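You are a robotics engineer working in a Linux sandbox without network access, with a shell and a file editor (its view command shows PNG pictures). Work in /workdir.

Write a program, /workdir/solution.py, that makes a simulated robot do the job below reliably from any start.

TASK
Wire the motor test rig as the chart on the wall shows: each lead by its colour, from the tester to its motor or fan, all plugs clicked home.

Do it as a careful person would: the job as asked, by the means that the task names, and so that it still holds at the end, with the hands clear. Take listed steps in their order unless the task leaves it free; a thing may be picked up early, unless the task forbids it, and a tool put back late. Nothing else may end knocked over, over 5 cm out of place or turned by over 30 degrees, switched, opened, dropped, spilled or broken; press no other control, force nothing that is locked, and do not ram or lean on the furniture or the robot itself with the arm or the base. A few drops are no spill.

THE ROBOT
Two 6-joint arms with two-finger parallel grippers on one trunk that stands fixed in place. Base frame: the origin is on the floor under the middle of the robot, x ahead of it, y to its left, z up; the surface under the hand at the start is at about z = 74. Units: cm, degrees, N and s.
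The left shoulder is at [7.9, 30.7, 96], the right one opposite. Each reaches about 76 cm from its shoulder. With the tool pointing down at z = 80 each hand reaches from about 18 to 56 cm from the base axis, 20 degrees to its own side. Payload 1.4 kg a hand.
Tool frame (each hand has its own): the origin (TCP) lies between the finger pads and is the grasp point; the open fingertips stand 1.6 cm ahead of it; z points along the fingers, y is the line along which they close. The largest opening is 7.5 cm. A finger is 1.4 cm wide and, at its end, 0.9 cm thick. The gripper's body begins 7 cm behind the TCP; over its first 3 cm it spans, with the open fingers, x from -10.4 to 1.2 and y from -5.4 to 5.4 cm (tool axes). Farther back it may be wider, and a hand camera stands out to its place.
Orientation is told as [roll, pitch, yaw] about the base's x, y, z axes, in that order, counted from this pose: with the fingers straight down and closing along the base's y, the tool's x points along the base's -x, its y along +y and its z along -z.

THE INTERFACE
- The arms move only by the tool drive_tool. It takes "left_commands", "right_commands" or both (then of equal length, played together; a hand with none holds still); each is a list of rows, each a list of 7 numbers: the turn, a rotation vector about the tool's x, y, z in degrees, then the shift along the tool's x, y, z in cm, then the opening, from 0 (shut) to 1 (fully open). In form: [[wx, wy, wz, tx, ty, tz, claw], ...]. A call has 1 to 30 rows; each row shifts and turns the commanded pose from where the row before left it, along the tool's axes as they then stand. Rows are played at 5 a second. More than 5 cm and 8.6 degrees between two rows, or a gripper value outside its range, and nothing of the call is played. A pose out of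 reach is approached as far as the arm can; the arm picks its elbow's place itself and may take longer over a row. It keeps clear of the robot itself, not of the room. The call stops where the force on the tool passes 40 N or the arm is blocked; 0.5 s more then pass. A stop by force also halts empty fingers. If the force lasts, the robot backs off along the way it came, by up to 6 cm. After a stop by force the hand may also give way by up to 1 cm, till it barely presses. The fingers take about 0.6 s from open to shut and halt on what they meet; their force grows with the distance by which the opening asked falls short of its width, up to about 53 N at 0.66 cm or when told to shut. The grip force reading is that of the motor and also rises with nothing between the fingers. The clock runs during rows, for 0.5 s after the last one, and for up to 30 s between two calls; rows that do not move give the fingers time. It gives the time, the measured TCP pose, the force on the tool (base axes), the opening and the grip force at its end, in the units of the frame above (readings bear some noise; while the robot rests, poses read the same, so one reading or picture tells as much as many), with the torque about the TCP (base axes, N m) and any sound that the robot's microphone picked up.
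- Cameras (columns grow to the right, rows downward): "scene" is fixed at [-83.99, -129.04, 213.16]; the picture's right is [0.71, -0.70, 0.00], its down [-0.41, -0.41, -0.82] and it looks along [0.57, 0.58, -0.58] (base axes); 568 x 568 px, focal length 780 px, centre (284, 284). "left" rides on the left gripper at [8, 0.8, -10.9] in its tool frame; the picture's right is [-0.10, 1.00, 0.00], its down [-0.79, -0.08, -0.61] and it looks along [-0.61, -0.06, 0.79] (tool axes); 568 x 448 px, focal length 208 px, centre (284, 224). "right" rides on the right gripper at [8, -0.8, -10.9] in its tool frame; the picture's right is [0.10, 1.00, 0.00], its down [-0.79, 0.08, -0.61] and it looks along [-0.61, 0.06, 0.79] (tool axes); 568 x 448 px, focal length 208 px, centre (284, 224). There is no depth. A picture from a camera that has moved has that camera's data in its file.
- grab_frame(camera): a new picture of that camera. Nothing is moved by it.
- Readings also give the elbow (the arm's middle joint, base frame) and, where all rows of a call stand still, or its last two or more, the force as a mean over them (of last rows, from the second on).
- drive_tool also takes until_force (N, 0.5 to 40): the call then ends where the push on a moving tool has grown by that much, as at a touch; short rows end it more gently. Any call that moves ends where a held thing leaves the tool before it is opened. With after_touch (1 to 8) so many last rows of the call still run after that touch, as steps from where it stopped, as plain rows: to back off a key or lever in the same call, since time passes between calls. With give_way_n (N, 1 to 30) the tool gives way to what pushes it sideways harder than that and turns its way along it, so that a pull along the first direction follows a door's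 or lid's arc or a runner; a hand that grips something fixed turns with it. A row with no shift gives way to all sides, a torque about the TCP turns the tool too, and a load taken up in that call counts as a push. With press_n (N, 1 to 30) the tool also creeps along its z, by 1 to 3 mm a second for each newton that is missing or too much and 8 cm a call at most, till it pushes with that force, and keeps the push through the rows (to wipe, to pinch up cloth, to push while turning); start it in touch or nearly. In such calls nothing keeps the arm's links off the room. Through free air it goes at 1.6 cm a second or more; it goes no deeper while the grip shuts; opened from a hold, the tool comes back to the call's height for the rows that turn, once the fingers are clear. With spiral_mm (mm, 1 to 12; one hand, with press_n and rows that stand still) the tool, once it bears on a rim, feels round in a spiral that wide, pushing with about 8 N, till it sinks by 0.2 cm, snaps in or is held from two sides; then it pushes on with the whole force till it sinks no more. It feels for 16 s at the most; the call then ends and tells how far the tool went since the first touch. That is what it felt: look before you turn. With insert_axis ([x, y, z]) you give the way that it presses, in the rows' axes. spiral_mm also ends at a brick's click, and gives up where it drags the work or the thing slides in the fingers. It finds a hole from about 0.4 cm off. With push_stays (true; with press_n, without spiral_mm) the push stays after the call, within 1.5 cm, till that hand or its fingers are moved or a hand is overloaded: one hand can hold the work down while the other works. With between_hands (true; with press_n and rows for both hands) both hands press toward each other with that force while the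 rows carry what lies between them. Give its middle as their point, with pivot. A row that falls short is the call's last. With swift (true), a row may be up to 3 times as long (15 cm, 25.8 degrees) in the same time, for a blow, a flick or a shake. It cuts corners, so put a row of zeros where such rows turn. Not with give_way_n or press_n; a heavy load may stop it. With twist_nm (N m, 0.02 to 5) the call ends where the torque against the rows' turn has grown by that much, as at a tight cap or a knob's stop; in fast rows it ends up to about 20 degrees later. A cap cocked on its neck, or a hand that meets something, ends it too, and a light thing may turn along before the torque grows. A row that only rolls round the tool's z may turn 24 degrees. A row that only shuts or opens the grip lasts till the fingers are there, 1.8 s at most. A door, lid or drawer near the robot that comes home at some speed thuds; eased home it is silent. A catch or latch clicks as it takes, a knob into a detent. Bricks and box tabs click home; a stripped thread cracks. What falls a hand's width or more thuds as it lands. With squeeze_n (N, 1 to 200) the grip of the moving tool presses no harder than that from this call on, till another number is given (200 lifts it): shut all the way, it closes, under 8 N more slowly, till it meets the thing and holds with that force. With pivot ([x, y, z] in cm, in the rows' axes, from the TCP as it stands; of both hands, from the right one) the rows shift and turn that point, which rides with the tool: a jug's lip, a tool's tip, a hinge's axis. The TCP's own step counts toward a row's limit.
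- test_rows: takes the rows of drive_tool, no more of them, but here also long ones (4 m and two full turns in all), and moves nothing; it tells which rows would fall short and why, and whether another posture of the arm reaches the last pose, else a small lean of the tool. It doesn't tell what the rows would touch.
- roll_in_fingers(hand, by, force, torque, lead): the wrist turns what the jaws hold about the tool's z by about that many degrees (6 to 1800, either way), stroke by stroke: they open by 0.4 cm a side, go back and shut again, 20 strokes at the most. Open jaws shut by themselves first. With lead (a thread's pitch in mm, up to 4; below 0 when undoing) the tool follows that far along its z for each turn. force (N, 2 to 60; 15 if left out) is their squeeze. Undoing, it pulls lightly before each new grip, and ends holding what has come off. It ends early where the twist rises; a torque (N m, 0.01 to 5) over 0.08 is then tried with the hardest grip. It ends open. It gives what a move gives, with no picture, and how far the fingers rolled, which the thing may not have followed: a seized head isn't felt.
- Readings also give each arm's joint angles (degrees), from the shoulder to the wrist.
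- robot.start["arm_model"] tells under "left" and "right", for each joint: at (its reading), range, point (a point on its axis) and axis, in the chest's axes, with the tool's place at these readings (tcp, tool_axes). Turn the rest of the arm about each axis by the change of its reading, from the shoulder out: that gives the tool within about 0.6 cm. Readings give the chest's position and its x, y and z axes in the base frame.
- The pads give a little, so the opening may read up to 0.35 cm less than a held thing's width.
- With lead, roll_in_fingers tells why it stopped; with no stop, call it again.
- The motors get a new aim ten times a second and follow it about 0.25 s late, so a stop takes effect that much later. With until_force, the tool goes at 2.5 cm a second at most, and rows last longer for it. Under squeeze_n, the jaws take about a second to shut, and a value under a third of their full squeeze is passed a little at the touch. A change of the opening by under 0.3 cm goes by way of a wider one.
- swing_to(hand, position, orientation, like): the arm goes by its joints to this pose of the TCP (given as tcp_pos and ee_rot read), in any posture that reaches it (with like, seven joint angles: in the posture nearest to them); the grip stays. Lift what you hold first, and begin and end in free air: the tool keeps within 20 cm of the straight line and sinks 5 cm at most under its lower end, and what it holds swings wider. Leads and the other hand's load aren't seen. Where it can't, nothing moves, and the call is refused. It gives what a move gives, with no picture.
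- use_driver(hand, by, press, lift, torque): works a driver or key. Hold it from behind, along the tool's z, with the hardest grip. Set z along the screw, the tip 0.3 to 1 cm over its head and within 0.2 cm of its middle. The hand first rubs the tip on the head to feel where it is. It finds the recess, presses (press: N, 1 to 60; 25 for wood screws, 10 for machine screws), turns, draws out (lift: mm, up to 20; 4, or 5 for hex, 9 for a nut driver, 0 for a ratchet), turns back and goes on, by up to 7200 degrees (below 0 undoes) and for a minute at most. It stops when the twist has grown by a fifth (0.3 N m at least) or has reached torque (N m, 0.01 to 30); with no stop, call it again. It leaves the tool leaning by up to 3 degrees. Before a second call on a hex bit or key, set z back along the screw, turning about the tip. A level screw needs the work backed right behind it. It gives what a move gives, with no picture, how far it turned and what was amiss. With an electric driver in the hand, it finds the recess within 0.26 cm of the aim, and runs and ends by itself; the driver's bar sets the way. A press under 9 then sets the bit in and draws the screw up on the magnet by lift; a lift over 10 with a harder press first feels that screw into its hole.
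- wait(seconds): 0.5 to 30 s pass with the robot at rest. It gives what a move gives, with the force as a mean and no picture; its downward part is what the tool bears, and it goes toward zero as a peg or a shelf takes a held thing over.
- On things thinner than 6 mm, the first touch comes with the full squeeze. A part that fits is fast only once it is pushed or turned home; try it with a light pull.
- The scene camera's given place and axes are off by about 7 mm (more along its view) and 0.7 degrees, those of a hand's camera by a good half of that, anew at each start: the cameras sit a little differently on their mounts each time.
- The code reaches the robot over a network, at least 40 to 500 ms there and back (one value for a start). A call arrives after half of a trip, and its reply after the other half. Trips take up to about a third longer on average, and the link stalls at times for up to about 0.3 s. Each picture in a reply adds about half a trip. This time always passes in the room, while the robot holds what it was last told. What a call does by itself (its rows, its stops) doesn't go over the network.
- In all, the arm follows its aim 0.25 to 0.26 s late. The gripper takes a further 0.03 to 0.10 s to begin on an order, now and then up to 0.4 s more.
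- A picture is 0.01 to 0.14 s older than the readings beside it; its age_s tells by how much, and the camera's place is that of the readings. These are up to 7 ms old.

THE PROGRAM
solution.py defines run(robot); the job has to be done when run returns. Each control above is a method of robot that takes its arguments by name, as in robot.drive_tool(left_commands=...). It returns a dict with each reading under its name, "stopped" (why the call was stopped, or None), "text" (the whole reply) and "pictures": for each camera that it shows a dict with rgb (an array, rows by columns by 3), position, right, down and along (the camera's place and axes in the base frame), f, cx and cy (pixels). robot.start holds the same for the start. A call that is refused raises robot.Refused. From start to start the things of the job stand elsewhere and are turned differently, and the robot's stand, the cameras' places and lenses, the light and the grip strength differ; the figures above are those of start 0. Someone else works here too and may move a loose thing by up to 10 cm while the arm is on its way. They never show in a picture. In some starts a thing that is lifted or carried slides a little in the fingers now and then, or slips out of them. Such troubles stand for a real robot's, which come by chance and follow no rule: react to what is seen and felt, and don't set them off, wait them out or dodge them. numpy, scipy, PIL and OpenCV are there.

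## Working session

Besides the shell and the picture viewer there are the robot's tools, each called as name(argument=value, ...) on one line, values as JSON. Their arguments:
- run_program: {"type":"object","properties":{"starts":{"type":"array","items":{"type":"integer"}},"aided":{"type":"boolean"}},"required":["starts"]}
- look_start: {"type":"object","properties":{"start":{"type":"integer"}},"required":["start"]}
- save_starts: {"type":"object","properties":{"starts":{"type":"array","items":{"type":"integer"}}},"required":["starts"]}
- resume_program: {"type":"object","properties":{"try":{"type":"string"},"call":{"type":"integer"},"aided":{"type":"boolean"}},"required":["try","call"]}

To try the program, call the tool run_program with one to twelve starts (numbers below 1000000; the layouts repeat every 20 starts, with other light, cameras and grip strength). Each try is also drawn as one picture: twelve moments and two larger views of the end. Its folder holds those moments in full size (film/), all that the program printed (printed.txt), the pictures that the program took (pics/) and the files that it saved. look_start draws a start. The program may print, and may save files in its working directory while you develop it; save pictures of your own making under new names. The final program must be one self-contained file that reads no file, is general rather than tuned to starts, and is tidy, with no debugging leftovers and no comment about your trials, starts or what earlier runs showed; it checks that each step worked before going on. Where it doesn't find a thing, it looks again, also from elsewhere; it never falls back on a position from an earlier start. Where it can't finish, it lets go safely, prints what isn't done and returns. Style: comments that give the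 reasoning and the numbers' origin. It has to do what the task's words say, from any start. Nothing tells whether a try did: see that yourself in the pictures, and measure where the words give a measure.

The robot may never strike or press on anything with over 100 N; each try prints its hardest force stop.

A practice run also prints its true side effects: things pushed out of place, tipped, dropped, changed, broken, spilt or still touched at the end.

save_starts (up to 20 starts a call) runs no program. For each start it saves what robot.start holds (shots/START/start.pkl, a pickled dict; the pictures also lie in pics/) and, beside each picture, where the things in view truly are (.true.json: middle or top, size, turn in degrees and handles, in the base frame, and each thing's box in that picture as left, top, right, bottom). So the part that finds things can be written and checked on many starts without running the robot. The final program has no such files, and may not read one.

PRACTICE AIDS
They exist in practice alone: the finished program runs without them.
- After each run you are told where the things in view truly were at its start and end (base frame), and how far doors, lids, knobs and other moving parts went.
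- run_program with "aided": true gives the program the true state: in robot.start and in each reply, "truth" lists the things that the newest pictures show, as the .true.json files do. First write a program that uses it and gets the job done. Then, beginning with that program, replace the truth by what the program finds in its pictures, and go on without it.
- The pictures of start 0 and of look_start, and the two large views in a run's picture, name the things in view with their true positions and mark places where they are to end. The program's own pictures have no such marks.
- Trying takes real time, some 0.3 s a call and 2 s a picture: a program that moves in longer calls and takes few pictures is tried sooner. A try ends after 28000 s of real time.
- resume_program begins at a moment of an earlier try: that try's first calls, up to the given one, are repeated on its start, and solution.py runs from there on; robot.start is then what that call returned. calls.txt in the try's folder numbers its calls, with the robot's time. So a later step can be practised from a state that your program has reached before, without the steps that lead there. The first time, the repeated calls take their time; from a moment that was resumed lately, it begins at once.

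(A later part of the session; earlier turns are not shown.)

```bash
cd /workdir && wc src/* && cat mk.sh && cat src/b_arm.py
```

```text
  726  4763 35941 src/a_vision.py
  263  1394 12248 src/b_arm.py
  641  4330 33860 src/c_job.py
   93   782  5905 src/dev.py
 1723 11269 87954 total
#!/bin/bash
cd /workdir
if [ "$1" = final ]; then cat src/a_vision.py src/b_arm.py src/c_job.py > solution.py; else cat src/a_vision.py src/b_arm.py src/c_job.py src/dev.py $1 > solution.py; fi
python3 -m pyflakes solution.py 2>/dev/null; python3 -c "import solution"


# --------------------------------------------------------------------------
# The arms
# --------------------------------------------------------------------------


class Chain:
    """An arm's six joints, from robot.start["arm_model"]."""

    def __init__(self, model, chest):
        self.used = [k for k, axis in enumerate(model["axis"]) if any(axis)]
        self.at, self.limits, axes, self.points = (np.array(model[key], float)[self.used]
                                                   for key in ("at", "range", "axis", "point"))
        self.axes = axes / np.linalg.norm(axes, axis=1, keepdims=True)
        self.chest = chest
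        self.tool = pose(model["tcp"])
        self.tool[:3, :3] = Rotation.from_matrix(np.array(model["tool_axes"]).T).as_matrix()

    def forward(self, angles):
        """The tool's pose, and how it shifts and turns for a degree of each joint."""
        T, axes, points = self.chest, [], []
        for axis, point, turn in zip(self.axes, self.points, angles - self.at):
            axes.append(T[:3, :3] @ axis)
            points.append(apply(T, point))
            step = from_step(np.r_[0, 0, 0, axis * turn])
            step[:3, 3] = point - step[:3, :3] @ point
            T = T @ step
        T = T @ self.tool
        return T, np.hstack([np.radians(np.cross(axes, T[:3, 3] - np.array(points))), axes]).T

    def inverse(self, T, angles=None):
        """The joint angles that come closest to T, and the miss that is left. The search starts
        at `angles`, or in the usual posture: turned toward T, elbow up, wrist straight."""
        if angles is None:
            dx, dy, _ = T[:3, 3] - apply(self.chest, self.points[0])
            toward = np.degrees(np.arctan2(dy, dx))
            angles = np.array([toward, 30, 110, 20, 90, wrap(toward - heading(T @ pose(yaw=90)) + 90)])
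        for _ in range(30):
            now, J = self.forward(angles)
            miss = np.r_[T[:3, 3] - now[:3, 3], to_step(T @ inv(now))[3:]]
            if np.abs(miss).max() < 1e-5:
                break
            step = np.linalg.solve(J.T @ J + 1e-4 * np.eye(6), J.T @ miss)
            angles = angles + step * min(1, 15 / np.abs(step).max())
        return angles, np.linalg.norm(miss)


class Estimate:
    """A Kalman filter for what stands between the readings and the rig: the rig's place
    (x, y, z, yaw in the base frame) and, for each arm, the six joints' zero errors and a
    remainder at the tool (sag, play) that holds only near where it was seen."""

    RIG, RIG_SPREAD = (50.0, 0.0, 78.0, 0.0), (6.0, 6.0, 0.3, 8.0)  # just ahead, on the bench
    JOINT_SPREAD = (1.0, 1.5, 1.5, 3.0, 2.0, 3.0)  # adds up to the "2 to 6 degrees" at the tool
    LOCAL_SPREAD = np.array([0.15] * 3 + [0.35] * 3)
    LOCAL_RANGE = 25.0  # cm (or twice as many degrees) of travel in which the remainder changes

    def __init__(self):
        self.x = np.r_[self.RIG, np.zeros(24)]
        self.P = np.diag(np.r_[self.RIG_SPREAD, np.tile(np.r_[self.JOINT_SPREAD, self.LOCAL_SPREAD], 2)] ** 2)

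    @staticmethod
    def joints(arm):
        return slice(4 + 12 * arm.index, 10 + 12 * arm.index)

    @staticmethod
    def local(arm):
        return slice(10 + 12 * arm.index, 16 + 12 * arm.index)

    @property
    def rig(self):
        return pose(self.x[:3], yaw=self.x[3])

    def tool(self, arm, angles, x=None):
        """The true tool pose in the rig frame when the joints read `angles`."""
        x = self.x if x is None else x
        return (inv(pose(x[:3], yaw=x[3])) @ arm.chain.forward(angles + x[self.joints(arm)])[0]
                @ from_step(x[self.local(arm)]))

    def angles(self, arm, tool):
        """The joint readings at which the tool truly has this pose, and the miss."""
        angles, miss = arm.chain.inverse(self.rig @ tool @ inv(from_step(self.x[self.local(arm)])))
        return angles - self.x[self.joints(arm)], miss

    def forget(self, arm, travel):
        keep, part = np.exp(-travel / self.LOCAL_RANGE), self.local(arm)
        self.x[part] *= keep
        self.P[part] *= keep
        self.P[:, part] *= keep
        self.P[part, part] += np.diag(self.LOCAL_SPREAD ** 2) * (1 - keep ** 2)

    def learn(self, arm, angles, view, filled, starts):
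        """Locates the view and takes that in. Tells whether it worked."""
        expected = view.cam
        _, J = jacobian(lambda x: to_step(inv(expected) @ self.tool(arm, angles, x) @ arm.mount), self.x)
        spread = J @ self.P @ J.T
        doubt = np.sqrt(np.trace(spread[:3, :3])) + 0.4 * np.sqrt(np.trace(spread[3:, 3:]))  # cm at the rig
        best = None
        for start in starts:
            view.cam = expected
            result = locate(view, spread, float(np.clip(2 * doubt, 1.0, 7.0)), filled, J[:, :4] @ start)
            if result and (best is None or result[2] > best[2]):
                best = result
                if best[2] >= 10:
                    break
        view.located = best is not None and best[2] >= (6 if doubt > 2 else 3)
        view.cam = expected
        if view.located:
            step, left, _ = best
            view.cam = expected @ from_step(step)
            gain = self.P @ J.T @ np.linalg.inv(spread)
            change = gain @ step
            for _ in range(3):  # the first corrections are too large for one linear step
                change += gain @ (step - to_step(inv(expected) @ self.tool(arm, angles, self.x + change) @ arm.mount))
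            self.x = self.x + change
            self.P = self.P - gain @ (spread - left) @ gain.T
        return view.located


class Setback(Exception):
    """A step didn't work; the job goes on from a new look."""


class Arm:
    """One arm with its camera. Poses are true poses in the rig frame unless named "read"."""

    def __init__(self, robot, side, estimate):
        self.robot, self.side, self.estimate = robot, side, estimate
        self.index, self.outward = (0, 1) if side == "left" else (1, -1)
        start = robot.start
        chest = pose(start["chest position"])
        chest[:3, :3] = Rotation.from_matrix(np.array(start["chest axes"]).T).as_matrix()
        self.chain = Chain(start["arm_model"][side], chest)
        self.heard = Counter()
        self.take(start)
        self.command = self.seen_from = self.read
        self.claw = 1.0
        self.given_mount = self.mount = inv(self.read) @ self.camera_of(start["pictures"][side])
        self.calibrated = False

    @staticmethod
    def camera_of(picture):
        T = pose(picture["position"])
        T[:3, :3] = Rotation.from_matrix(np.array([picture[key] for key in ("right", "down", "along")]).T).as_matrix()
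        return T

    def listen(self, reply):
        """Counts a latch taking ("snap") and one being pulled open ("pop")."""
        self.heard.update(word for word in ("snap", "pop") if word in str(reply.get("heard")))
        return reply

    def take(self, reply):
        self.listen(reply)
        self.width = reply[self.side + "_width"]
        self.angles = np.array(reply[self.side + "_joint angles"], float)[self.chain.used]
        self.set_read(pose(reply[self.side + "_tcp_pos"], *reply[self.side + "_ee_rot"]) @ DOWN)

    def set_read(self, read):
        self.read = read
        self.angles, _ = self.chain.inverse(read, self.angles)  # finer than the joints' own readings

    @property
    def tool(self):
        return self.estimate.tool(self, self.angles)

    def read_for(self, tool):
        angles, miss = self.estimate.angles(self, tool)
        return self.chain.forward(angles)[0] if miss < 0.01 else self.estimate.rig @ tool

    def strain(self, *tools):
        """0 for poses well within reach, up to 1 near a joint's limit or with the arm
        stretched (where the hand can't be steered finely), and infinite beyond."""
        worst = 0
        for tool in tools:
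            angles, miss = self.estimate.angles(self, tool)
            room = np.minimum(angles - self.chain.limits[:, 0], self.chain.limits[:, 1] - angles)
            room[2] = min(room[2], angles[2] - 35)  # under 35 degrees the elbow is nearly straight
            if miss > 0.01 or room.min() < 3:
                return np.inf
            worst = max(worst, ramp(room.min(), 18, 3))
        return worst

    def rows(self, goals, step, turn):
        """Rows from the commanded pose along straight lines through these read poses."""
        rows, start = [], self.command
        for goal in goals:
            rotation, shift = to_step(inv(start) @ goal)[3:], goal[:3, 3] - start[:3, 3]
            count = int(max(1, np.ceil(np.linalg.norm(shift) / step), np.ceil(np.linalg.norm(rotation) / turn)))
            for _ in range(count):
                row = np.r_[shift / count @ start[:3, :3], rotation / count]
                rows.append([*row[3:].tolist(), *row[:3].tolist(), self.claw])
                start = start @ from_step(row)
        return rows

    def can_go(self, *goals):
        """Whether the arm gets through these poses without meeting the robot or a limit."""
        rows = self.rows([self.read_for(goal) for goal in goals], 30, 60)
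        reply = self.listen(self.robot.test_rows(**{self.side + "_commands": rows}))
        return "fall short" not in reply["text"]

    def drive(self, rows, **options):
        """Plays rows and keeps track of the commanded pose. Tells whether all went through."""
        for first in range(0, len(rows), 30):
            part = rows[first:first + 30]
            reply = self.robot.drive_tool(**{self.side + "_commands": part}, **options)
            self.take(reply)
            for row in part:
                self.command = self.command @ from_step(row[3:6] + row[:3])
            if reply["stopped"] or "out of reach" in reply["text"] or "measured one" in reply["text"]:
                self.command = self.read
                return False
        return True

    def go_read(self, *goals, step=3.0, turn=6.0, **options):
        return self.drive(self.rows(goals, step, turn), **options)

    def go(self, *goals, **options):
        return self.go_read(*map(self.read_for, goals), **options)

    def nudge(self, goal, **options):
        """Moves the command by what the tool is short of the goal, which makes up for friction."""
        return self.go_read(self.command @ inv(self.read) @ self.read_for(goal), step=1.0, **options)

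    def grip(self, opening):
        self.claw = opening / OPENING
        self.drive([[0, 0, 0, 0, 0, 0, self.claw]])

    def press(self, force, **options):
        """Presses toward the sockets. Tells whether a latch was heard."""
        before = self.heard["snap"]
        self.drive([[0, 0, 0, 0, 0, 0, self.claw]] * 8, press_n=force, insert_axis=self.tool[0, :3].tolist(), **options)
        self.command = self.read
        return self.heard["snap"] > before

    def picture(self):
        return self.listen(self.robot.grab_frame(camera=self.side))["pictures"][self.side]

    def calibrate(self):
        """Finds the camera's true mount from the fully open fingers."""
        self.take(self.robot.wait(seconds=0.5))
        picture = self.picture()
        self.given_mount = inv(self.read) @ self.camera_of(picture)
        mount = find_mount(View(picture, self.given_mount), -self.outward)
        self.calibrated = mount is not None
        self.mount = mount if self.calibrated else self.given_mount

    def look(self, filled=(), held=None, starts=((0, 0, 0, 0),)):
        """A new view, located by the rig's labels where they show."""
        picture = self.picture()
        self.set_read(self.camera_of(picture) @ inv(self.given_mount))
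        moved = to_step(inv(self.seen_from) @ self.read)
        self.estimate.forget(self, 0.5 + np.linalg.norm(moved[:3]) + np.linalg.norm(moved[3:]) / 2)
        self.seen_from = self.read
        tool = self.tool
        view = View(picture, tool @ self.mount)
        for side in (1, -1):
            view.cover(apply(tool, (np.array(FINGER_HULL) + (0, self.width / 2, 0)) * (1, side, 1)))
        view.cover(apply(tool, PALM_HULL))
        if held is not None:
            view.cover(apply(tool @ held, PLUG_CORNERS))
        self.estimate.learn(self, self.angles, view, filled, starts)
        return view
```

```bash
cd /workdir && cat src/c_job.py | head -330
```

```text
# --------------------------------------------------------------------------
# How the hand holds a plug
# --------------------------------------------------------------------------

# The corners (tool x, z) with which a finger touches things: its straight back edge, its tip,
# then the steps of its sloping edge. The first step stands 3.3 cm out.
FINGER_CORNERS = np.array([(0.55, 0, -3.0), (0.45, 0, 1.68), (-0.8, 0, 1.55), (-3.3, 0, 0.55), (-5.2, 0, -1.6),
                           (-7.1, 0, -3.7)])
FINGER_EDGE = np.vstack([np.linspace(a, b, 15) for a, b in zip(FINGER_CORNERS, FINGER_CORNERS[1:4])])
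# So a plug only gets home if it is held at its rear by fingers that lean toward the socket.
# At 50 degrees that step is 2.55 cm ahead of the TCP and stays 0.35 cm behind the body's
# front; a few degrees more would bring the camera down onto the leads on the mat.
PLUGGING_LEAN, PLUGGING_BACK = 50.0, 1.8
LOW, HIGH = 0.2, 0.5   # fingertips over the mat: on a clear mat, and clearing a cable
READY = 2.7            # opening round a plug; it fits between the tester's plugs, 3.7 cm apart
HOVER = 6.0            # over the grasp: the fingertips clear plugs that are in their sockets


def hold(lean, back, gap):
    """The tool's pose in the frame of a lying plug: leaning toward its nose, the TCP `back`
    behind its middle and the fingers' lowest point `gap` over its underside."""
    T = pose((-back, 0, 0), pitch=-lean) @ DOWN
    return shifted(T, (0, 0, gap - BODY[2] / 2 - apply(T, FINGER_CORNERS)[:, 2].min()))


def hand_points():
    """Points on the outside of the ready hand, with its camera, in the tool frame."""
    fingers = [corner + (0, y, 0) for corner in FINGER_CORNERS for y in np.linspace(-1, 1, 3) * (2.5 - corner[2] / 4)]
    palm = itertools.product(np.linspace(-10.4, 1.2, 4), np.linspace(-5.4, 5.4, 4), (-7, -10))
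    camera = itertools.product((6.8, 9.2), (-2, 2), (-9.7, -12.1))
    return np.array([*fingers, *palm, *camera])


HAND_POINTS = hand_points()


def meets_rig(tool, filled):
    """Whether the hand would touch the rig (its board reaches from y = -32.5 to 27, the
    motors' pulleys to z = 6.5, the fan to 8.8) or a plug in its socket; with 4 mm to spare."""
    x, y, z = apply(tool, HAND_POINTS).T
    top = np.where(abs(y - SOCKETS["load", "FAN"][0]) < 3.5, 8.8, np.where(x > 1, 6.5, RIG_TOP))
    hit = (x > -0.4) & (y > -33) & (y < 27.5) & (z < top + 0.4)
    for socket in filled:
        hit |= (x > -BODY[0] - BOOT - 0.4) & (abs(y - SOCKETS[socket][0]) < 1.2) & (z < 1)
    return hit.any()


def grid(T, xs, ys, zs):
    return apply(T, np.stack(np.meshgrid(*(np.arange(low, high + 0.01, 0.2) for low, high in (xs, ys, zs))),
                             -1).reshape(-1, 3))


def at_socket(socket, gap, height=0.0):
    """A plug's pose with its tip `gap` before a socket."""
    return pose((-TIP - gap, SOCKETS[socket][0], height))


class Grasp(namedtuple("Grasp", "arm plug lean back turn")):
    """A way to take a lying plug; with `turn` = 180 the hand faces its tail."""

    @classmethod
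    def for_plugging(cls, arm, plug):
        return cls(arm, plug, PLUGGING_LEAN, PLUGGING_BACK, 0)

    @classmethod
    def from_above(cls, arm, plug, lean, turn=0, ahead=0.0):
        pad = apply(hold(lean, 0, 0), (-0.15, 0, 1.15))[0]  # the middle of the part that grips
        return cls(arm, plug, lean, pad - ahead, turn)

    def tool(self, T, gap=HIGH):
        return level(T) @ pose(yaw=self.turn) @ hold(self.lean, self.back, gap)

    def footprint(self, height, ys=(-2.2, -1.8, -1.4, -1.1, 1.1, 1.4, 1.8, 2.2)):
        """Where the fingers come within `height` of the mat as they go down and close."""
        points = apply(self.tool(self.plug.T, LOW), np.vstack([FINGER_EDGE + (0, y, 0) for y in ys]))
        return points[points[:, 2] < points[:, 2].min() - LOW + height]

    def cable_beside(self, bench):
        return bench.taken(self.footprint(CABLE + 0.3)) > 0.03

    def hindrance(self, bench, raised):
        """A cost for what lies in the fingers' way: little for a cable on the mat, which they can
        clear; much for a plug, and for a cable that they would trap and carry off. The leads
        of the `raised` colours hang from sockets."""
        others = [colour for colour in COLOURS if colour != self.plug.colour]
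        T, low = level(self.plug.T), self.footprint(BODY[2] + 0.1)
        beside = [apply(inv(plug.T), low) for plug in bench.plugs if plug is not self.plug]
        return (0.3 * self.cable_beside(bench)
                + 4 * any(((abs(p[:, 0] - 0.1) < 1.8) & (abs(p[:, 1]) < 0.85)).any() for p in beside)
                + 4 * ramp(bench.taken(grid(T, (-0.8, 0.8), (-0.4, 0.4), (0, 0)), others), 0.05, 0.2)
                + 3 * ramp(bench.hanging(grid(T, (-1.5, 2.0), (-1.8, 1.8), (0.7, 2.7)), set(raised) & set(others)),
                           0.01, 0.06))


# --------------------------------------------------------------------------
# The order of work
# --------------------------------------------------------------------------

SPAN = 32    # between a lead's plugs, before the one drags the other (the lead is 38 cm long)
BULGE = 3    # a plugged lead's loop covers the mat this far beyond its sockets
APART = 5.2  # between the plugs of a lead that is laid aside: room for a finger
MAT_Y = (-41, 37)

# A lead as the plan sees it: the y range of its loose plugs and of its sockets, whether one end
# is in already, whether it has to be laid better first, and a cost for starting with it now.
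Lead = namedtuple("Lead", "lying lane begun awkward delay")


def overlap(a, b, margin=0.0):
    return a[0] < b[1] + margin and b[0] < a[1] + margin


def first_move(leads, done, stacked):
    """(colour, None) to plug a lead in, or (colour, y) to lay it aside there.

    A plugged lead lies over whatever is loose in front of its sockets, and such a plug can
    hardly be got out without pulling on it. So this searches for the cheapest way in which each
    lead finds its lane clear, counted in plugs moved. `done`: the lanes of finished leads."""
    lanes = [lead.lane for lead in leads.values()] + done
    edges = [(lane[1] + BULGE + 3.5, lane[0] - BULGE - 3.5) for lane in lanes]
    slots = sorted({round(y) for pair in edges for y in pair} | {round(np.max(edges) + APART + 4)})
    tick = itertools.count()
    queue, settled = [(0, 0, {colour: lead.lying for colour, lead in leads.items()}, None)], set()
    while True:
        cost, _, lying, first = heapq.heappop(queue)
        if not lying:
            return first
        if tuple(lying.items()) in settled:
            continue
        settled.add(tuple(lying.items()))
        untouched = {colour for colour in lying if lying[colour] is leads[colour].lying}
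        looped = done + [lead.lane for colour, lead in leads.items() if colour not in lying]
        for colour, here in lying.items():
            lead, rest = leads[colour], {other: there for other, there in lying.items() if other != colour}
            lift = (colour in untouched) * sum(2.5 * ((upper, colour) in stacked) for upper in untouched)
            lift += 0 if first else lead.delay

            def carrying(ys):
                way = (min(here[0], *ys), max(here[1], *ys))
                reach = min(max(abs(y - here[0]), abs(y - here[1])) for y in ys)
                return 0.3 * sum(overlap(way, there) for there in rest.values()) + max(0, reach - SPAN) / 4

            moves = [(None, rest, carrying(lead.lane) + 2 * (lead.awkward and colour in untouched)
                      + 6 * sum(overlap(lead.lane, there, BULGE) for there in rest.values()))]
            for y in slots if colour in untouched and not lead.begun else ():
                slot = (y - APART / 2, y + APART / 2)
                if not any(overlap(slot, there, 3.5) for there in rest.values()):
                    moves.append((y, {**lying, colour: slot},
                                  2 + abs(y - np.mean(here)) / 30 + carrying([max(slot, key=lambda end: abs(end - here[0]))])
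                                  + 1.5 * (slot[0] < MAT_Y[0] or slot[1] > MAT_Y[1])
                                  + any(overlap(slot, lane, BULGE) for lane in looped)))
            for y, after, extra in moves:
                heapq.heappush(queue, (cost + lift + extra, next(tick), after, first or (colour, y)))


# --------------------------------------------------------------------------
# The job
# --------------------------------------------------------------------------

# Poses in the base frame for the left arm; the right arm's are their mirror images.
PARKED = (27, 46, 100, 0)  # x, y, z and lean
FIRST_LOOKS = ((34, 2, 95, 35), (33, 10, 95, 35), (34, -5, 95, 35), (33, 18, 95, 35))
LOOKOUTS = ((32, 16, 91, 5), (35, 1, 90, 10), (32, 31, 91, 0), (40, 22, 90, 0), (40, 6, 90, 0), (28, 12, 94, -12),
            (28, 28, 94, -12))
ROBOT_FRONT = 19.0  # below z = 88 the robot's own frame reaches this far
PATIENCE = 14       # setbacks after which a lead is given up


class Job:
    def __init__(self, robot):
        self.estimate = Estimate()
        self.arms = [Arm(robot, side, self.estimate) for side in ("left", "right")]
        self.active = None
        self.chart = {}                                  # channel: colour
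        self.filled = set()                              # sockets with their plug clicked home
        self.loose = {colour: [] for colour in COLOURS}  # plugs as last seen
        self.bench = None
        self.held = None                                 # (colour, pose in the tool frame)
        self.setbacks = Counter()
        self.failed = []                                 # grasps that didn't work

    def sockets(self, colour):
        return [socket for socket in SOCKETS if self.chart[socket[1]] == colour]

    def open_sockets(self, colour):
        return [socket for socket in self.sockets(colour) if socket not in self.filled]

    def other_end(self, plug):
        """Where the other end of this plug's lead is; the plug's own place if that isn't known."""
        ends = ([at_socket(socket, 0)[:3, 3] for socket in self.sockets(plug.colour) if socket in self.filled]
                + [other.place for other in self.loose[plug.colour] if other is not plug])
        return (ends or [plug.place])[0]

    # ---- moving about and looking

    def station(self, arm, place):
        x, y, z, lean = place
        return arm.go_read(pose((x, y * arm.outward, z), pitch=-lean) @ DOWN, step=4.0, turn=8.0)

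    def rise(self, arm):
        """Straight up, till the hand is over the rig and the leads."""
        if arm.tool[2, 3] < RIG_TOP:
            arm.go(shifted(arm.tool, (-0.5, 0, RIG_TOP + 2 - arm.tool[2, 3])))

    def use(self, arm):
        """Makes this the working arm; the other waits at its side."""
        if arm is self.active:
            return
        other = self.arms[1 - arm.index]
        self.rise(other)
        self.station(other, PARKED)
        self.active = arm
        for place in ((32, 14, 96, 10), (30, 28, 92, 0), (34, 4, 90, 0)):
            if not arm.calibrated:
                arm.claw = 1.0
                self.station(arm, place)
                arm.calibrate()

    def begin(self):
        """Finds the rig and reads the chart."""
        guesses = [(dx, 0, 0, yaw) for yaw in (0, -8, 8) for dx in (0, -4, 4)]
        found = False
        for arm, place in itertools.product(self.arms[::-1], FIRST_LOOKS):
            self.use(arm)
            self.station(arm, place)
            view = arm.look(starts=guesses[:1] if found else guesses)
            found |= view.located
            self.chart = (read_chart(view) if view.located else None) or {}
            if self.chart:
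                return
        raise Setback("the chart couldn't be read" if found else "the rig wasn't found")

    def survey(self, colours, most):
        """Looks from up to `most` places, till all loose plugs of these leads are seen from near."""
        expected = {colour: [plug.place for plug in self.loose[colour]] for colour in colours}
        lookouts, views = list(itertools.product(self.arms, LOOKOUTS)), []
        self.loose.update({colour: [] for colour in colours})

        def wanted(colour):
            good = [plug for plug in self.loose[colour]
                    if plug.score > 0.2 and min(abs(view.eye[1] - plug.place[1]) for view in views) < 17]
            return len(good) < len(self.open_sockets(colour))

        def effort(lookout):
            arm, place = lookout
            y = apply(inv(self.estimate.rig), (place[0], place[1] * arm.outward, 0))[1]
            off = [abs(y - last[1]) for colour in filter(wanted, colours)
                   for last in [plug.place for plug in self.loose[colour]] or expected[colour]]
            again = sum(max(0, 14 - abs(view.eye[1] - y)) for view in views)
            return 2.5 * LOOKOUTS.index(place) + np.mean(off or [0]) + again + 6 * (arm is not self.active)

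        while len(views) < most and any(map(wanted, colours)):
            arm, place = min(lookouts, key=effort)
            lookouts.remove((arm, place))
            self.use(arm)
            self.rise(arm)
            arm.claw = 1.0
            self.station(arm, place)
            views.append(arm.look(self.filled))
            for colour in filter(wanted, colours):
                plugs = [plug for plug in self.loose[colour] + self.find(views[-1], colour) if plug.score > 0.1]
                self.loose[colour] = distinct(plugs, 2.5)[:len(self.open_sockets(colour))]
        self.bench = Bench(views, sum(self.loose.values(), []))

    def find(self, view, colour, *where):
        """The loose plugs of a lead in a view; one that is in its socket isn't taken for them."""
        seated = [at_socket(socket, -NOSE[0]) for socket in self.filled]
        return [plug for plug in find_plugs(view, colour, *where)
                if not any(PLUG_ROOM.hides(apply(inv(T), [plug.place]), apply(inv(T), view.eye))[0] for T in seated)]

    # ---- choosing

    def blocked(self, tool):
        """Whether the hand would touch the rig or the robot's own frame."""
        x, _, z = apply(self.estimate.rig @ tool, HAND_POINTS).T
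        return meets_rig(tool, self.filled) or ((x < ROBOT_FRONT) & (z < 88)).any()

    def pluggable(self, plug):
        return (not plug.on_side and abs(dip(plug.T)) < 15 and abs(heading(plug.T)) < 110
                and not self.blocked(Grasp.for_plugging(None, plug).tool(plug.T)))

    def plan(self):
        """The next lead and where it is to go, or None if there is nothing left to try."""
        leads, done = {}, []
        for colour in COLOURS:
            lane = sorted(SOCKETS[socket][0] for socket in self.sockets(colour))
            if not self.open_sockets(colour) or self.setbacks[colour] >= PATIENCE:
                done.append(lane)
                continue
            ys = ([plug.place[1] for plug in self.loose[colour]]
                  or [T[1, 3] for T in self.bench.cable(colour)] or lane)
            begun = len(self.open_sockets(colour)) == 1
            leads[colour] = Lead((min(ys), max(ys)), lane, begun, not all(map(self.pluggable, self.loose[colour])),
                                 0.6 * max(0, self.setbacks[colour] - 2) - 4 * begun + 4)
        return first_move(leads, done, self.bench.stacked())

    def grasp_cost(self, grasp):
        tool = grasp.tool(grasp.plug.T)
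        if self.blocked(tool):
            return np.inf
        tried = sum(0.7 + 0.7 * (abs(old.lean - grasp.lean) < 5)
                    for old in self.failed if np.linalg.norm(old.tool(old.plug.T)[:3, 3] - tool[:3, 3]) < 2)
        return (grasp.arm.strain(tool, shifted(tool, (0, 0, HOVER))) + tried + 0.2 * (grasp.arm is not self.active)
                + grasp.hindrance(self.bench, {self.chart[socket[1]] for socket in self.filled}))

    def ways_to_plug(self, colour):
        """(cost, grasp, action, goal) for each plug that one arm could take straight to a socket."""
        plugs, sockets = self.loose[colour], self.open_sockets(colour)
        for arm, plug, socket in itertools.product(self.arms, filter(self.pluggable, plugs), sockets):
            grasp, goal = Grasp.for_plugging(arm, plug), at_socket(socket, -NOSE[0] - 1)
            cost = self.grasp_cost(grasp) + arm.strain(grasp.tool(goal))
            if len(plugs) == 2:
                # The other plug shouldn't be dragged. The lead stays untwisted if its left plug
                # goes to its left socket and if no plug passes over the other.
                y, partner = plug.place[1], self.other_end(plug)
                its_goal = sum(SOCKETS[other][0] for other in sockets) - goal[1, 3]
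                cost += (max(0, np.linalg.norm(partner - goal[:3, 3]) - SPAN + 2) / 4
                         + 0.5 * ((partner[1] - y) * (its_goal - goal[1, 3]) < 0)
                         + 0.5 * ((partner[1] - y) * (partner[1] - goal[1, 3]) < 0))
            yield cost, grasp, self.plug_in, socket

    def ways_to_shift(self, plugs, slot):
        """The same for laying a plug down at `slot` or, with none, where it can be taken better."""
        for plug in plugs:
            y, partner = plug.place[1], self.other_end(plug)[1]
            if slot is None:
                lane = [SOCKETS[socket][0] for socket in self.open_sockets(plug.colour)]
                aim = y + np.clip(min(lane, key=lambda end: abs(end - y)) - y, -10, 10)
```

```bash
cd /workdir && cat src/c_job.py | tail -n +331; cat src/dev.py
```

```text
            else:
                aim = slot + APART / 2 * np.sign(slot - partner if abs(partner - slot) < APART else y - partner)
            for arm, turn, lean, ahead in itertools.product(self.arms, (0, 180), (40, 20, 0, -18), (0, 0.6, -0.6)):
                grasp = Grasp.from_above(arm, plug, lean, turn, ahead)
                cost = self.grasp_cost(grasp)
                if cost < np.inf:
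                    there = grasp._replace(turn=0).tool(pose((-10, aim, LYING_Z)))
                    yield (2 + cost + min(arm.strain(there), 1.5) + 0.3 * abs(ahead) + abs(lean - 25) / 100 + turn / 180
                           + abs(wrap(heading(plug.T) + turn)) / 300 + 0.5 * ((partner - y) * (partner - aim) < 0),
                           grasp, self.shift, aim)

    def ways_to_tug(self, colour, plugs):
        """The same for drawing a plug out by its cable, best from 6 cm behind it."""
        others = [other for other in COLOURS if other != colour]
        anchors = [at_socket(socket, 0)[:3, 3] for socket in self.filled]
        for T in self.bench.cable(colour):
            place = T[:3, 3]
            # Within 7 cm of a socket a cable is in the air.
            if any(np.linalg.norm(place - anchor) < 7 for anchor in anchors):
                continue
            plug = min(plugs, key=lambda plug: np.linalg.norm(plug.place - place), default=None)
            away = T[:3, 0] * np.sign(T[:3, 0] @ (place - plug.place) if plug else -14 - place[0])
            cost = 4.5 + (abs(np.linalg.norm(plug.place - place) - 6) / 5 if plug else 1)
            cost += 15 * self.bench.taken(grid(T, (-1, 2), (-1.6, 1.6), (0, 0)), others)
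            for arm, lean in itertools.product(self.arms, (30, 10, -10)):
                grasp = Grasp.from_above(arm, Plug(colour, shifted(T, (0, 0, LYING_Z - place[2])), 0), lean)
                pull = next((pull * away for pull in (7, 5, 3)
                             if not self.blocked(shifted(grasp.tool(grasp.plug.T), pull * away))), None)
                if pull is not None:
                    yield cost + self.grasp_cost(grasp) + (7 - np.linalg.norm(pull)) / 5, grasp, self.tug, pull

    def landing(self, arm, aim, anchor):
        """Poses for the held plug over a clear spot near y = `aim`, the best first: facing the
        rig, where it can be taken for plugging."""
        colour, held = self.held
        here = arm.tool @ held
        others = [other for other in COLOURS if other != colour]
        plugs = [plug.place for plug in self.bench.plugs if plug in self.loose[plug.colour]]
        spots = []
        for x, y in itertools.product(np.arange(-4, -21, -1.6), np.arange(MAT_Y[0] + 2, MAT_Y[1] + 7, 1.3)):
            room = grid(pose((x, y, LYING_Z)), (-3, 1.6), (-2.4, 2.4), (0, 0))
            cost = (abs(y - aim) / 4 + abs(x + 8) / 8 + 10 * self.bench.taken(room, others)
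                    + 0.5 * (not self.bench.seen[self.bench.cells(room)].all())
                    + sum(4 * ramp(np.hypot((x - px) / 1.5, y - py), 4.5, 2.5) for px, py, _ in plugs)
                    + max(0, np.hypot(x - anchor[0], y - anchor[1]) - SPAN + 3)
                    + sum(x > -11 and abs(y - SOCKETS[socket][0]) < 4 for socket in self.filled))
            spots += [(cost + abs(yaw) / 60, pose((x, y, LYING_Z), yaw=yaw))
                      for yaw in (0, 30, -30, 60, -60, 100, -100, 140, -140) if cost < 12]
        spots = sorted(((cost + 2 * (not self.pluggable(Plug(colour, T, 0))), T) for cost, T in spots),
                       key=lambda spot: spot[0])
        # A plug on its side tips over beyond 37 degrees. It is tried to both sides in turn, as the
        # cable's twist may work against one.
        on_side = Plug(colour, here, 0).on_side
        roll = (55 if len(self.failed) % 2 else -55) * on_side
        for _, T in spots:
            T = shifted(T, (0, 0, 0.25 + 0.9 * on_side)) @ pose(roll=roll) @ inv(level(here)) @ here
            tool = T @ inv(held)
            lowest = apply(tool, HAND_POINTS)[:, 2].min()
            if not self.blocked(tool) and arm.strain(tool) < 1:
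                yield shifted(T, (0, 0, max(0, MAT_Z + 0.3 - lowest)))

    # ---- handling

    def pick(self, grasp):
        """Takes the plug, steering by the hand's camera, and lifts it clear."""
        arm, plug = grasp.arm, grasp.plug
        gap = HIGH if grasp.cable_beside(self.bench) or grasp.lean != PLUGGING_LEAN else LOW
        arm.claw = (READY + 0.6) / OPENING
        above = shifted(grasp.tool(plug.T), (0, 0, HOVER))
        self.failed.append(grasp)
        if not arm.go(shifted(above, (0, 0, 3)), above):
            raise Setback("the hand didn't get over the plug")
        view = arm.look(self.filled)
        there = self.find(view, plug.colour, plug.place, 2.0)
        seen = min(there, key=lambda other: np.linalg.norm(other.place - plug.place), default=None)
        if not seen or seen.on_side != plug.on_side or abs(wrap(heading(seen.T) - heading(plug.T))) > 25:
            seen = plug
        seen = follow_plug(view, seen, [0.4, 0.4, 0.4, 6, 6, 6])
        if not seen or seen.score < 0.45:
            raise Setback("the plug isn't where it was")
        for height in (1.6, 0, 0, 0):
            arm.claw = READY / OPENING
            if not arm.nudge(shifted(grasp.tool(seen.T, gap), (0, 0, height))):
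                raise Setback("the hand didn't get down to the plug")
            # Down at the mat, a cable may hide the plug from the camera; the last sight then holds.
            again = follow_plug(arm.look(self.filled), seen, [0.2, 0.2, 0.2, 2, 1, 3])
            seen = again or seen
            off = (arm.tool - grasp.tool(seen.T, gap))[:3, 3] @ level(seen.T)[:3, :3]
            if (abs(off) < (0.17, 0.35, 0.17)).all():
                break
        if off[2] > 0.4:
            raise Setback("the fingers rest on something")
        # The pads put the plug in their middle and square to them; it keeps its height and its dip,
        # which counts only beyond the few degrees that a picture can tell.
        held = inv(arm.tool) @ level(seen.T) @ pose(pitch=dip(seen.T) * (abs(dip(seen.T)) > 5))
        held[1, 3] = 0
        square = inv(hold(grasp.lean, 0, 0)) @ pose(yaw=grasp.turn)
        held[:3, :3] = (square @ pose(pitch=dip(square.T @ held)) @ pose(roll=90 * seen.on_side))[:3, :3]
        arm.grip(0)
        # The pads give, so the opening reads 0.1 to 0.2 cm less than the body's width.
        if not -0.33 < arm.width - BODY[2 if seen.on_side else 1] < 0.05:
            raise Setback("the fingers didn't close on the plug alone")
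        self.held = plug.colour, held
        self.loose[plug.colour].remove(plug)
        self.carry(arm, [shifted(arm.tool @ held, (-0.5, 0, HOVER))])

    def carry(self, arm, way, step=2.5):
        """Moves the held plug through these poses."""
        width = arm.width
        through = arm.go(*(T @ inv(self.held[1]) for T in way), step=step)
        if arm.width < width - 0.3:
            self.held = None
            raise Setback("the plug slipped out")
        if not through:
            raise Setback("the hand was stopped on its way")

    def arc(self, arm, anchor, *ending):
        """A way for the held plug to the poses `ending`, or None. It goes in a high arc over the
        lead's other end, which keeps the cable in the air: else it would plough through the
        other leads. It stays in front of the rig, where a plug that slips out can be got back."""
        start, end = arm.tool @ self.held[1], shifted(ending[0], (0, 0, max(0, 2.5 - ending[0][2, 3])))
        turn, travel = to_step(inv(start) @ end)[3:], np.linalg.norm(end[:3, 3] - start[:3, 3])
        for radius in (SPAN - 5, SPAN - 14, 0):
            way = []
            for t in np.linspace(0, 1, 5):
                T = start @ from_step(np.r_[0, 0, 0, turn * t])
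                x, y, z = start[:3, 3] * (1 - t) + end[:3, 3] * t
                x = np.clip(x, -12, -8) if radius else x
                height = np.sqrt(max(0, radius ** 2 - (x - anchor[0]) ** 2 - (y - anchor[1]) ** 2))
                T[:3, 3] = x, y, max(z, anchor[2] + min(height, HOVER + travel))
                way.append(T)
            way += [shifted(end, (way[-1][0, 3] - end[0, 3], 0, 2)), end, *ending]
            if arm.can_go(*(T @ inv(self.held[1]) for T in way)):
                return way
        return None

    def lay_down(self, arm, aim, anchor):
        """Lays the held plug on the mat near y = `aim`. Tells whether there was a way."""
        colour = self.held[0]
        for T in itertools.islice(self.landing(arm, aim, anchor), 0, 40, 2):
            way = self.arc(arm, anchor, T)
            if way:
                self.carry(arm, way[:-1] + [shifted(T, (0, 0, 1.5))])
                arm.look(self.filled, self.held[1])
                arm.nudge(T @ inv(self.held[1]))
                self.loose[colour].append(Plug(colour, T, 0))
                self.release(arm)
                return True
        return False

    def release(self, arm):
        self.held = None
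        if arm.claw < READY / OPENING - 0.1:
            arm.grip(READY - 0.3)
        self.rise(arm)

    def let_go(self, arm):
        """Frees the hand after a setback: a plug is laid on a clear spot, or else set down here."""
        try:
            if self.held and self.lay_down(arm, arm.tool[1, 3], arm.tool[:3, 3]):
                return
        except Setback:
            pass
        if self.held:
            tool = shifted(arm.tool, (min(0, -7 - arm.tool[0, 3]), 0, 0))
            arm.go(tool, shifted(tool, (0, 0, MAT_Z + 1.2 - apply(tool, HAND_POINTS)[:, 2].min())), until_force=15)
        self.release(arm)

    def shift(self, grasp, aim):
        anchor = self.other_end(grasp.plug)
        self.pick(grasp)
        if not self.lay_down(grasp.arm, aim, anchor):
            raise Setback("there is no better place for the plug")

    def tug(self, grasp, pull):
        """Pinches the cable on the mat and draws it along itself; its plug follows, lying flat."""
        arm, tool = grasp.arm, grasp.tool(grasp.plug.T, 0)
        self.failed.append(grasp)
        arm.claw = 2.2 / OPENING
        arm.go(shifted(tool, (0, 0, HOVER + 3)), shifted(tool, (0, 0, 2.5)))
        arm.look(self.filled)
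        arm.nudge(shifted(tool, (0, 0, -0.25)), until_force=12)  # just onto the mat
        arm.grip(0)
        if not 0.08 < arm.width < CABLE + 0.1:
            raise Setback("the fingers didn't close on the cable alone")
        arm.go(shifted(tool, (0, 0, 1)), shifted(tool, pull + (0, 0, 1)), step=1.5)
        self.release(arm)

    def check_hold(self, arm, taken):
        """Looks at the rig and at the plug in the hand, which may have slid since it was taken."""
        view = arm.look(self.filled, taken)
        tool = view.cam @ inv(arm.mount)
        fits = [(*fit_plug(view, tool @ taken, [0.06, 0.1, 0.2 + abs(z), 1, 0.5, 1], (0, 0, z, 0, 0, 0)), z)
                for z in (0, -0.3, -0.6, 0.3)]
        T, _, _ = max(fits, key=lambda fit: fit[1] - 0.15 * abs(fit[2]))
        self.held = self.held[0], inv(tool) @ T

    def plug_in(self, grasp, socket):
        arm, anchor = grasp.arm, self.other_end(grasp.plug)
        self.pick(grasp)
        taken = self.held[1]
        # The plug comes down close to the rig, where no neighbour's cable can cross before it.
        way = self.arc(arm, anchor, at_socket(socket, 2.2, 2.0))
        if not way:
            raise Setback("the arm can't get to the socket")
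        self.carry(arm, way)
        for aim in (0.0, -0.25):
            for gap in (1.2, 0.7, 0.3):
                self.check_hold(arm, taken)
                arm.nudge(at_socket(socket, gap, aim) @ inv(self.held[1]))
            # The mouth leads the plug in from about 3 mm off and the latch takes about 15 N.
            if arm.press(21, spiral_mm=4):
                self.filled.add(socket)
                return self.release(arm)
            self.carry(arm, [shifted(arm.tool @ self.held[1], (-1.8, 0, 0))], step=1.0)
        raise Setback("the plug didn't click home")

    def work_on(self, colour, slot):
        """One step for this lead, by the cheapest way that the arm can go. Tells whether there
        was anything to do."""
        plugs = [plug for plug in self.loose[colour] if slot is None or abs(plug.place[1] - slot) > APART - 1]
        if not self.open_sockets(colour) or (self.loose[colour] and not plugs):
            return False
        kinds = [self.ways_to_plug(colour) if slot is None else (), self.ways_to_shift(plugs, slot),
                 self.ways_to_tug(colour, plugs)]
        ways = []
        for kind, limit in zip(kinds, (2, 4.5, 20)):  # the next kind costs at least this
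            ways = sorted(ways + list(kind), key=lambda way: way[0])
            for cost, grasp, action, goal in [way for way in ways if way[0] < limit][:30]:
                self.use(grasp.arm)
                # Tried 6 mm nearer to the robot, as the closer look may move the goal.
                tool = shifted(grasp.tool(grasp.plug.T), (-0.6, 0, 0))
                way = [shifted(tool, (0, 0, HOVER + 3)), tool, shifted(tool, (-0.5, 0, HOVER))]
                if action == self.plug_in:
                    way += [grasp.tool(at_socket(goal, 3.5, 2.5)), grasp.tool(at_socket(goal, -NOSE[0]))]
                if grasp.arm.can_go(*way):
                    action(grasp, goal)
                    if action != self.tug:
                        self.failed.pop()
                    self.setbacks[colour] += 0.4 * (action != self.plug_in)
                    return True
            ways = [way for way in ways if way[0] >= limit]
        raise Setback("no plug is within reach" if plugs else "no loose plug is to be seen")

    # ---- checking

    def inspect(self):
        """Looks at all plugged sockets from above and notes those whose plug is out."""
        for arm in self.arms:
            arm.heard["pop"] = 0
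        for y, arm in ((17, self.arms[0]), (0, None), (-20, self.arms[1])):
            sockets = [socket for socket in self.filled if abs(SOCKETS[socket][0] - y) < 8.5]
            if sockets:
                arm = arm or self.active
                self.use(arm)
                arm.claw = 1.0
                arm.go(pose((-3, y, 9), pitch=-20) @ DOWN)
                view = arm.look(self.filled)
                for socket in sockets:
                    if not self.seated(view, socket):
                        self.filled.remove(socket)

    def seated(self, view, socket):
        colour, home = self.chart[socket[1]], at_socket(socket, -NOSE[0])
        T, fit = max((fit_plug(view, home, [0.6, 0.1, 0.05, 1, 1, 2], (x, 0, 0, 0, 0, 0)) for x in (0, -0.5)),
                     key=lambda result: result[1])
        return colour_share(view, colour, T) > 0.3

    def run(self):
        self.begin()
        while True:
            self.survey(COLOURS, 5)
            move = self.plan()
            if move is None:
                before = len(self.filled)
                self.inspect()
                if len(self.filled) == before:
                    return
                continue
            colour, slot = move
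            try:
                if not self.loose[colour]:
                    self.survey([colour], 10)
                if not self.work_on(colour, slot):
                    raise Setback("it lies there already")
                while self.setbacks[colour] < PATIENCE and not any(arm.heard["pop"] for arm in self.arms):
                    self.survey([colour], 6)
                    if not self.work_on(colour, slot):
                        break
            except Setback as setback:
                print(f"{colour} lead: {setback}")
                self.setbacks[colour] += 1
                self.let_go(self.active)
            if any(arm.heard["pop"] for arm in self.arms):
                self.inspect()

    def finish(self):
        for arm in sorted(self.arms, key=lambda arm: arm is not self.active):
            self.let_go(arm)
            self.station(arm, PARKED)


def run(robot):
    job = Job(robot)
    try:
        job.run()
    except (Setback, robot.Refused) as reason:
        print(f"Stopped: {reason}")
    job.finish()
    left = [f"{end} {channel}" for end, channel in SOCKETS if (end, channel) not in job.filled]
    print("Not plugged in: " + ", ".join(left) if left else "All ten plugs are clicked home.")


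# ---- development only ----
import pickle, time, traceback
np.set_printoptions(suppress=True, linewidth=200, precision=2, legacy='1.25')
LOG = []
class Spy:
    def __init__(s, robot): s.r = robot; s.start = robot.start; s.Refused = robot.Refused; s.n = 0; s.truth = robot.start.get('truth'); s.t=0
    def __getattr__(s, name):
        f = getattr(s.r, name)
        def call(**kw):
            s.n += 1
            r = f(**kw)
            if r.get('truth') and name == 'grab_frame': s.truth = r['truth']
            s.t = r.get('t', s.t)
            extra = [l for l in r['text'].split('\n') if not l.startswith(('left_', 'right_', 'chest', 't:', 'taken', 'left joints allow', 'right joints allow', 'every row', ' stops so', 'stops so', 'force stops')) and 'stops so far' not in l[:30]]
            if extra: print('   #%d' % s.n, 'TEST' * (name == 'test_rows'), ' | '.join(extra)[:110 if name == 'test_rows' else 330])
            LOG.append(dict(n=s.n, name=name, kw=kw, r={k: v for k, v in r.items() if k != 'pictures'}))
            return r
        return call
def show(T): return '%s %s' % (T[:3, 3].round(2), Rotation.from_matrix(T[:3, :3]).as_euler('xyz', degrees=True).round(1))
JOB = [None]
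def tp(colour, near):
    job = JOB[0]; robot = job.arms[0].robot
    c = [(np.linalg.norm(apply(inv(job.estimate.rig), t['centre']) - near), t) for t in robot.truth or [] if t['name'] == colour + ' plug']
    if not c: return ''
    t = min(c, key=lambda a: a[0])[1]
    return 'TRUE %s yaw %.0f tilt %s' % (t['centre'], t['yaw'] + 90 - job.estimate.x[3], t.get('tilt'))
def fmt(a):
    if isinstance(a, Grasp): return '<%s %s lean %s back %.1f turn %s>' % (a.arm.side, fmt(a.plug), a.lean, a.back, a.turn)
    if isinstance(a, Plug): return '%s %s s%.2f' % (a.colour, show(a.T), a.score)
    if isinstance(a, Arm): return a.side
    if isinstance(a, View): return ''
    if isinstance(a, np.ndarray) and a.shape == (4, 4): return show(a)
    if isinstance(a, list): return '[%d]' % len(a) if a and isinstance(a[0], View) else '[' + ', '.join(map(fmt, a)) + ']'
    return str(a)
def trace(cls, name, before=False, after=None):
    f = getattr(cls, name)
    def g(self, *a, **k):
        robot = JOB[0].arms[0].robot
        if before: print('#%d t%.0f %s' % (robot.n, robot.t, name), *map(fmt, a))
        r = f(self, *a, **k)
        if after: print('  #%d %s ->' % (robot.n, name), after(self, r, *a))
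        return r
    setattr(cls, name, g)
_look = Arm.look
def look(self, *a, **k):
    before = self.tool
    v = _look(self, *a, **k)
    LOG[-1].update(side=self.side, cam=v.cam, tool=self.tool, mount=self.mount, width=self.width, x=self.estimate.x.copy(), located=v.located, filled=set(a[0]) if a else set(), held=a[1] if len(a) > 1 else None)
    d = to_step(inv(before) @ self.tool); R = before[:3, :3]
    if not v.located or np.abs(d[:3]).max() > .35: print('   #%d look %s %s tool' % (self.robot.n, self.side[0], 'ok' if v.located else 'NOT LOCATED'), show(self.tool @ DOWN), 'corr', R @ d[:3], (R @ d[3:]).round(1))
    return v
Arm.look = look
_follow = follow_plug
def follow_plug(view, plug, spread):
    r = _follow(view, plug, spread); a = JOB[0].active
    LOG[-1].update(prior=plug.T, colour=plug.colour, found=r and r.T)
    print('   #%d follow' % a.robot.n, fmt(r), r and 'share %.2f rel %s' % (colour_share(view, r.colour, r.T), apply(inv(level(r.T)), a.tool[:3, 3])), tp(plug.colour, plug.place))
    return r
GR = hold(PLUGGING_LEAN, PLUGGING_BACK, LOW)
trace(Job, 'begin', after=lambda s, r: (s.chart, s.estimate.x[:4]))
def short(p): return '%s(%.0f,%.0f,%.0f%s s%.1f)' % (p.colour[0], *p.place[:2], heading(p.T), ' SIDE' * bool(p.on_side), p.score)
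def surveyed(s, r, cs, most):
    b = s.bench; n = s.arms[0].robot.n
    if b.views:
        im = np.zeros(b.PLACES.shape[:2] + (3,), np.uint8); im[b.seen] = 50
        for c, col in zip(COLOURS, [(0, 0, 255), (0, 200, 0), (255, 60, 60), (0, 255, 255), (255, 255, 255)]):
            im[b.masks[c] > 0] = col
            for p in s.loose[c]: cv2.polylines(im, [np.array(b.cells(apply(p.T, [(-1.1, -.8, 0), (1.1, -.8, 0), (1.9, 0, 0), (1.1, .8, 0), (-1.1, .8, 0)]))[::-1], np.int32).T.copy()], True, col, 2)
        cv2.imwrite('map_%03d.png' % n, im[::-1, ::-1])
    return '%d views ' % len(b.views) + ' '.join(short(p) for c in cs for p in s.loose[c])
trace(Job, 'survey', after=surveyed)
trace(Job, 'plan', after=lambda s, r: (r, s.bench.stacked()))
trace(Job, 'plug_in', True); trace(Job, 'shift', True); trace(Job, 'tug', True, lambda s, r, g, p: g.arm.width); trace(Job, 'inspect', True)
trace(Job, 'pick', after=lambda s, r, g: 'held %s width %s' % (show(hold(g.lean, g.back, LOW) @ s.held[1]), g.arm.width))
trace(Job, 'arc', after=lambda s, r, *a: r and 'top %.0f end %s' % (max(T[2, 3] for T in r), show(r[-1])))
trace(Job, 'check_hold', after=lambda s, r, a, h: 'held %s plug %s %s' % (show(GR @ s.held[1]), show(a.tool @ s.held[1]), tp(s.held[0], (a.tool @ s.held[1])[:3, 3])))
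trace(Arm, 'press', after=lambda a, r, *_: '%s tip %s' % (r, JOB[0].held and apply(a.tool @ JOB[0].held[1], (TIP, 0, 0))))
def seat_info(s, r, view, socket):
    colour, home = s.chart[socket[1]], at_socket(socket, -NOSE[0])
    return socket, r, view.located, [(round(T[0, 3] - home[0, 3], 2), round(f, 2), round(float(colour_share(view, colour, T)), 2)) for T, f in (fit_plug(view, home, [0.6, 0.1, 0.05, 1, 1, 2], (x, 0, 0, 0, 0, 0)) for x in (0, -0.5))]
trace(Job, 'seated', after=seat_info)
trace(Arm, 'calibrate', after=lambda s, r: (s.calibrated, to_step(inv(s.given_mount) @ s.mount)))
_init = Job.__init__
def init(self, robot): JOB[0] = self; _init(self, robot)
Job.__init__ = init
_run = run
def run(robot):
    t = time.time()
    try: _run(Spy(robot))
    finally:
        pickle.dump(LOG, open('log.pkl', 'wb')); print('rig', JOB[0].estimate.x[:4], 'real %.0f cpu %.0f' % (time.time() - t, time.process_time()))
```

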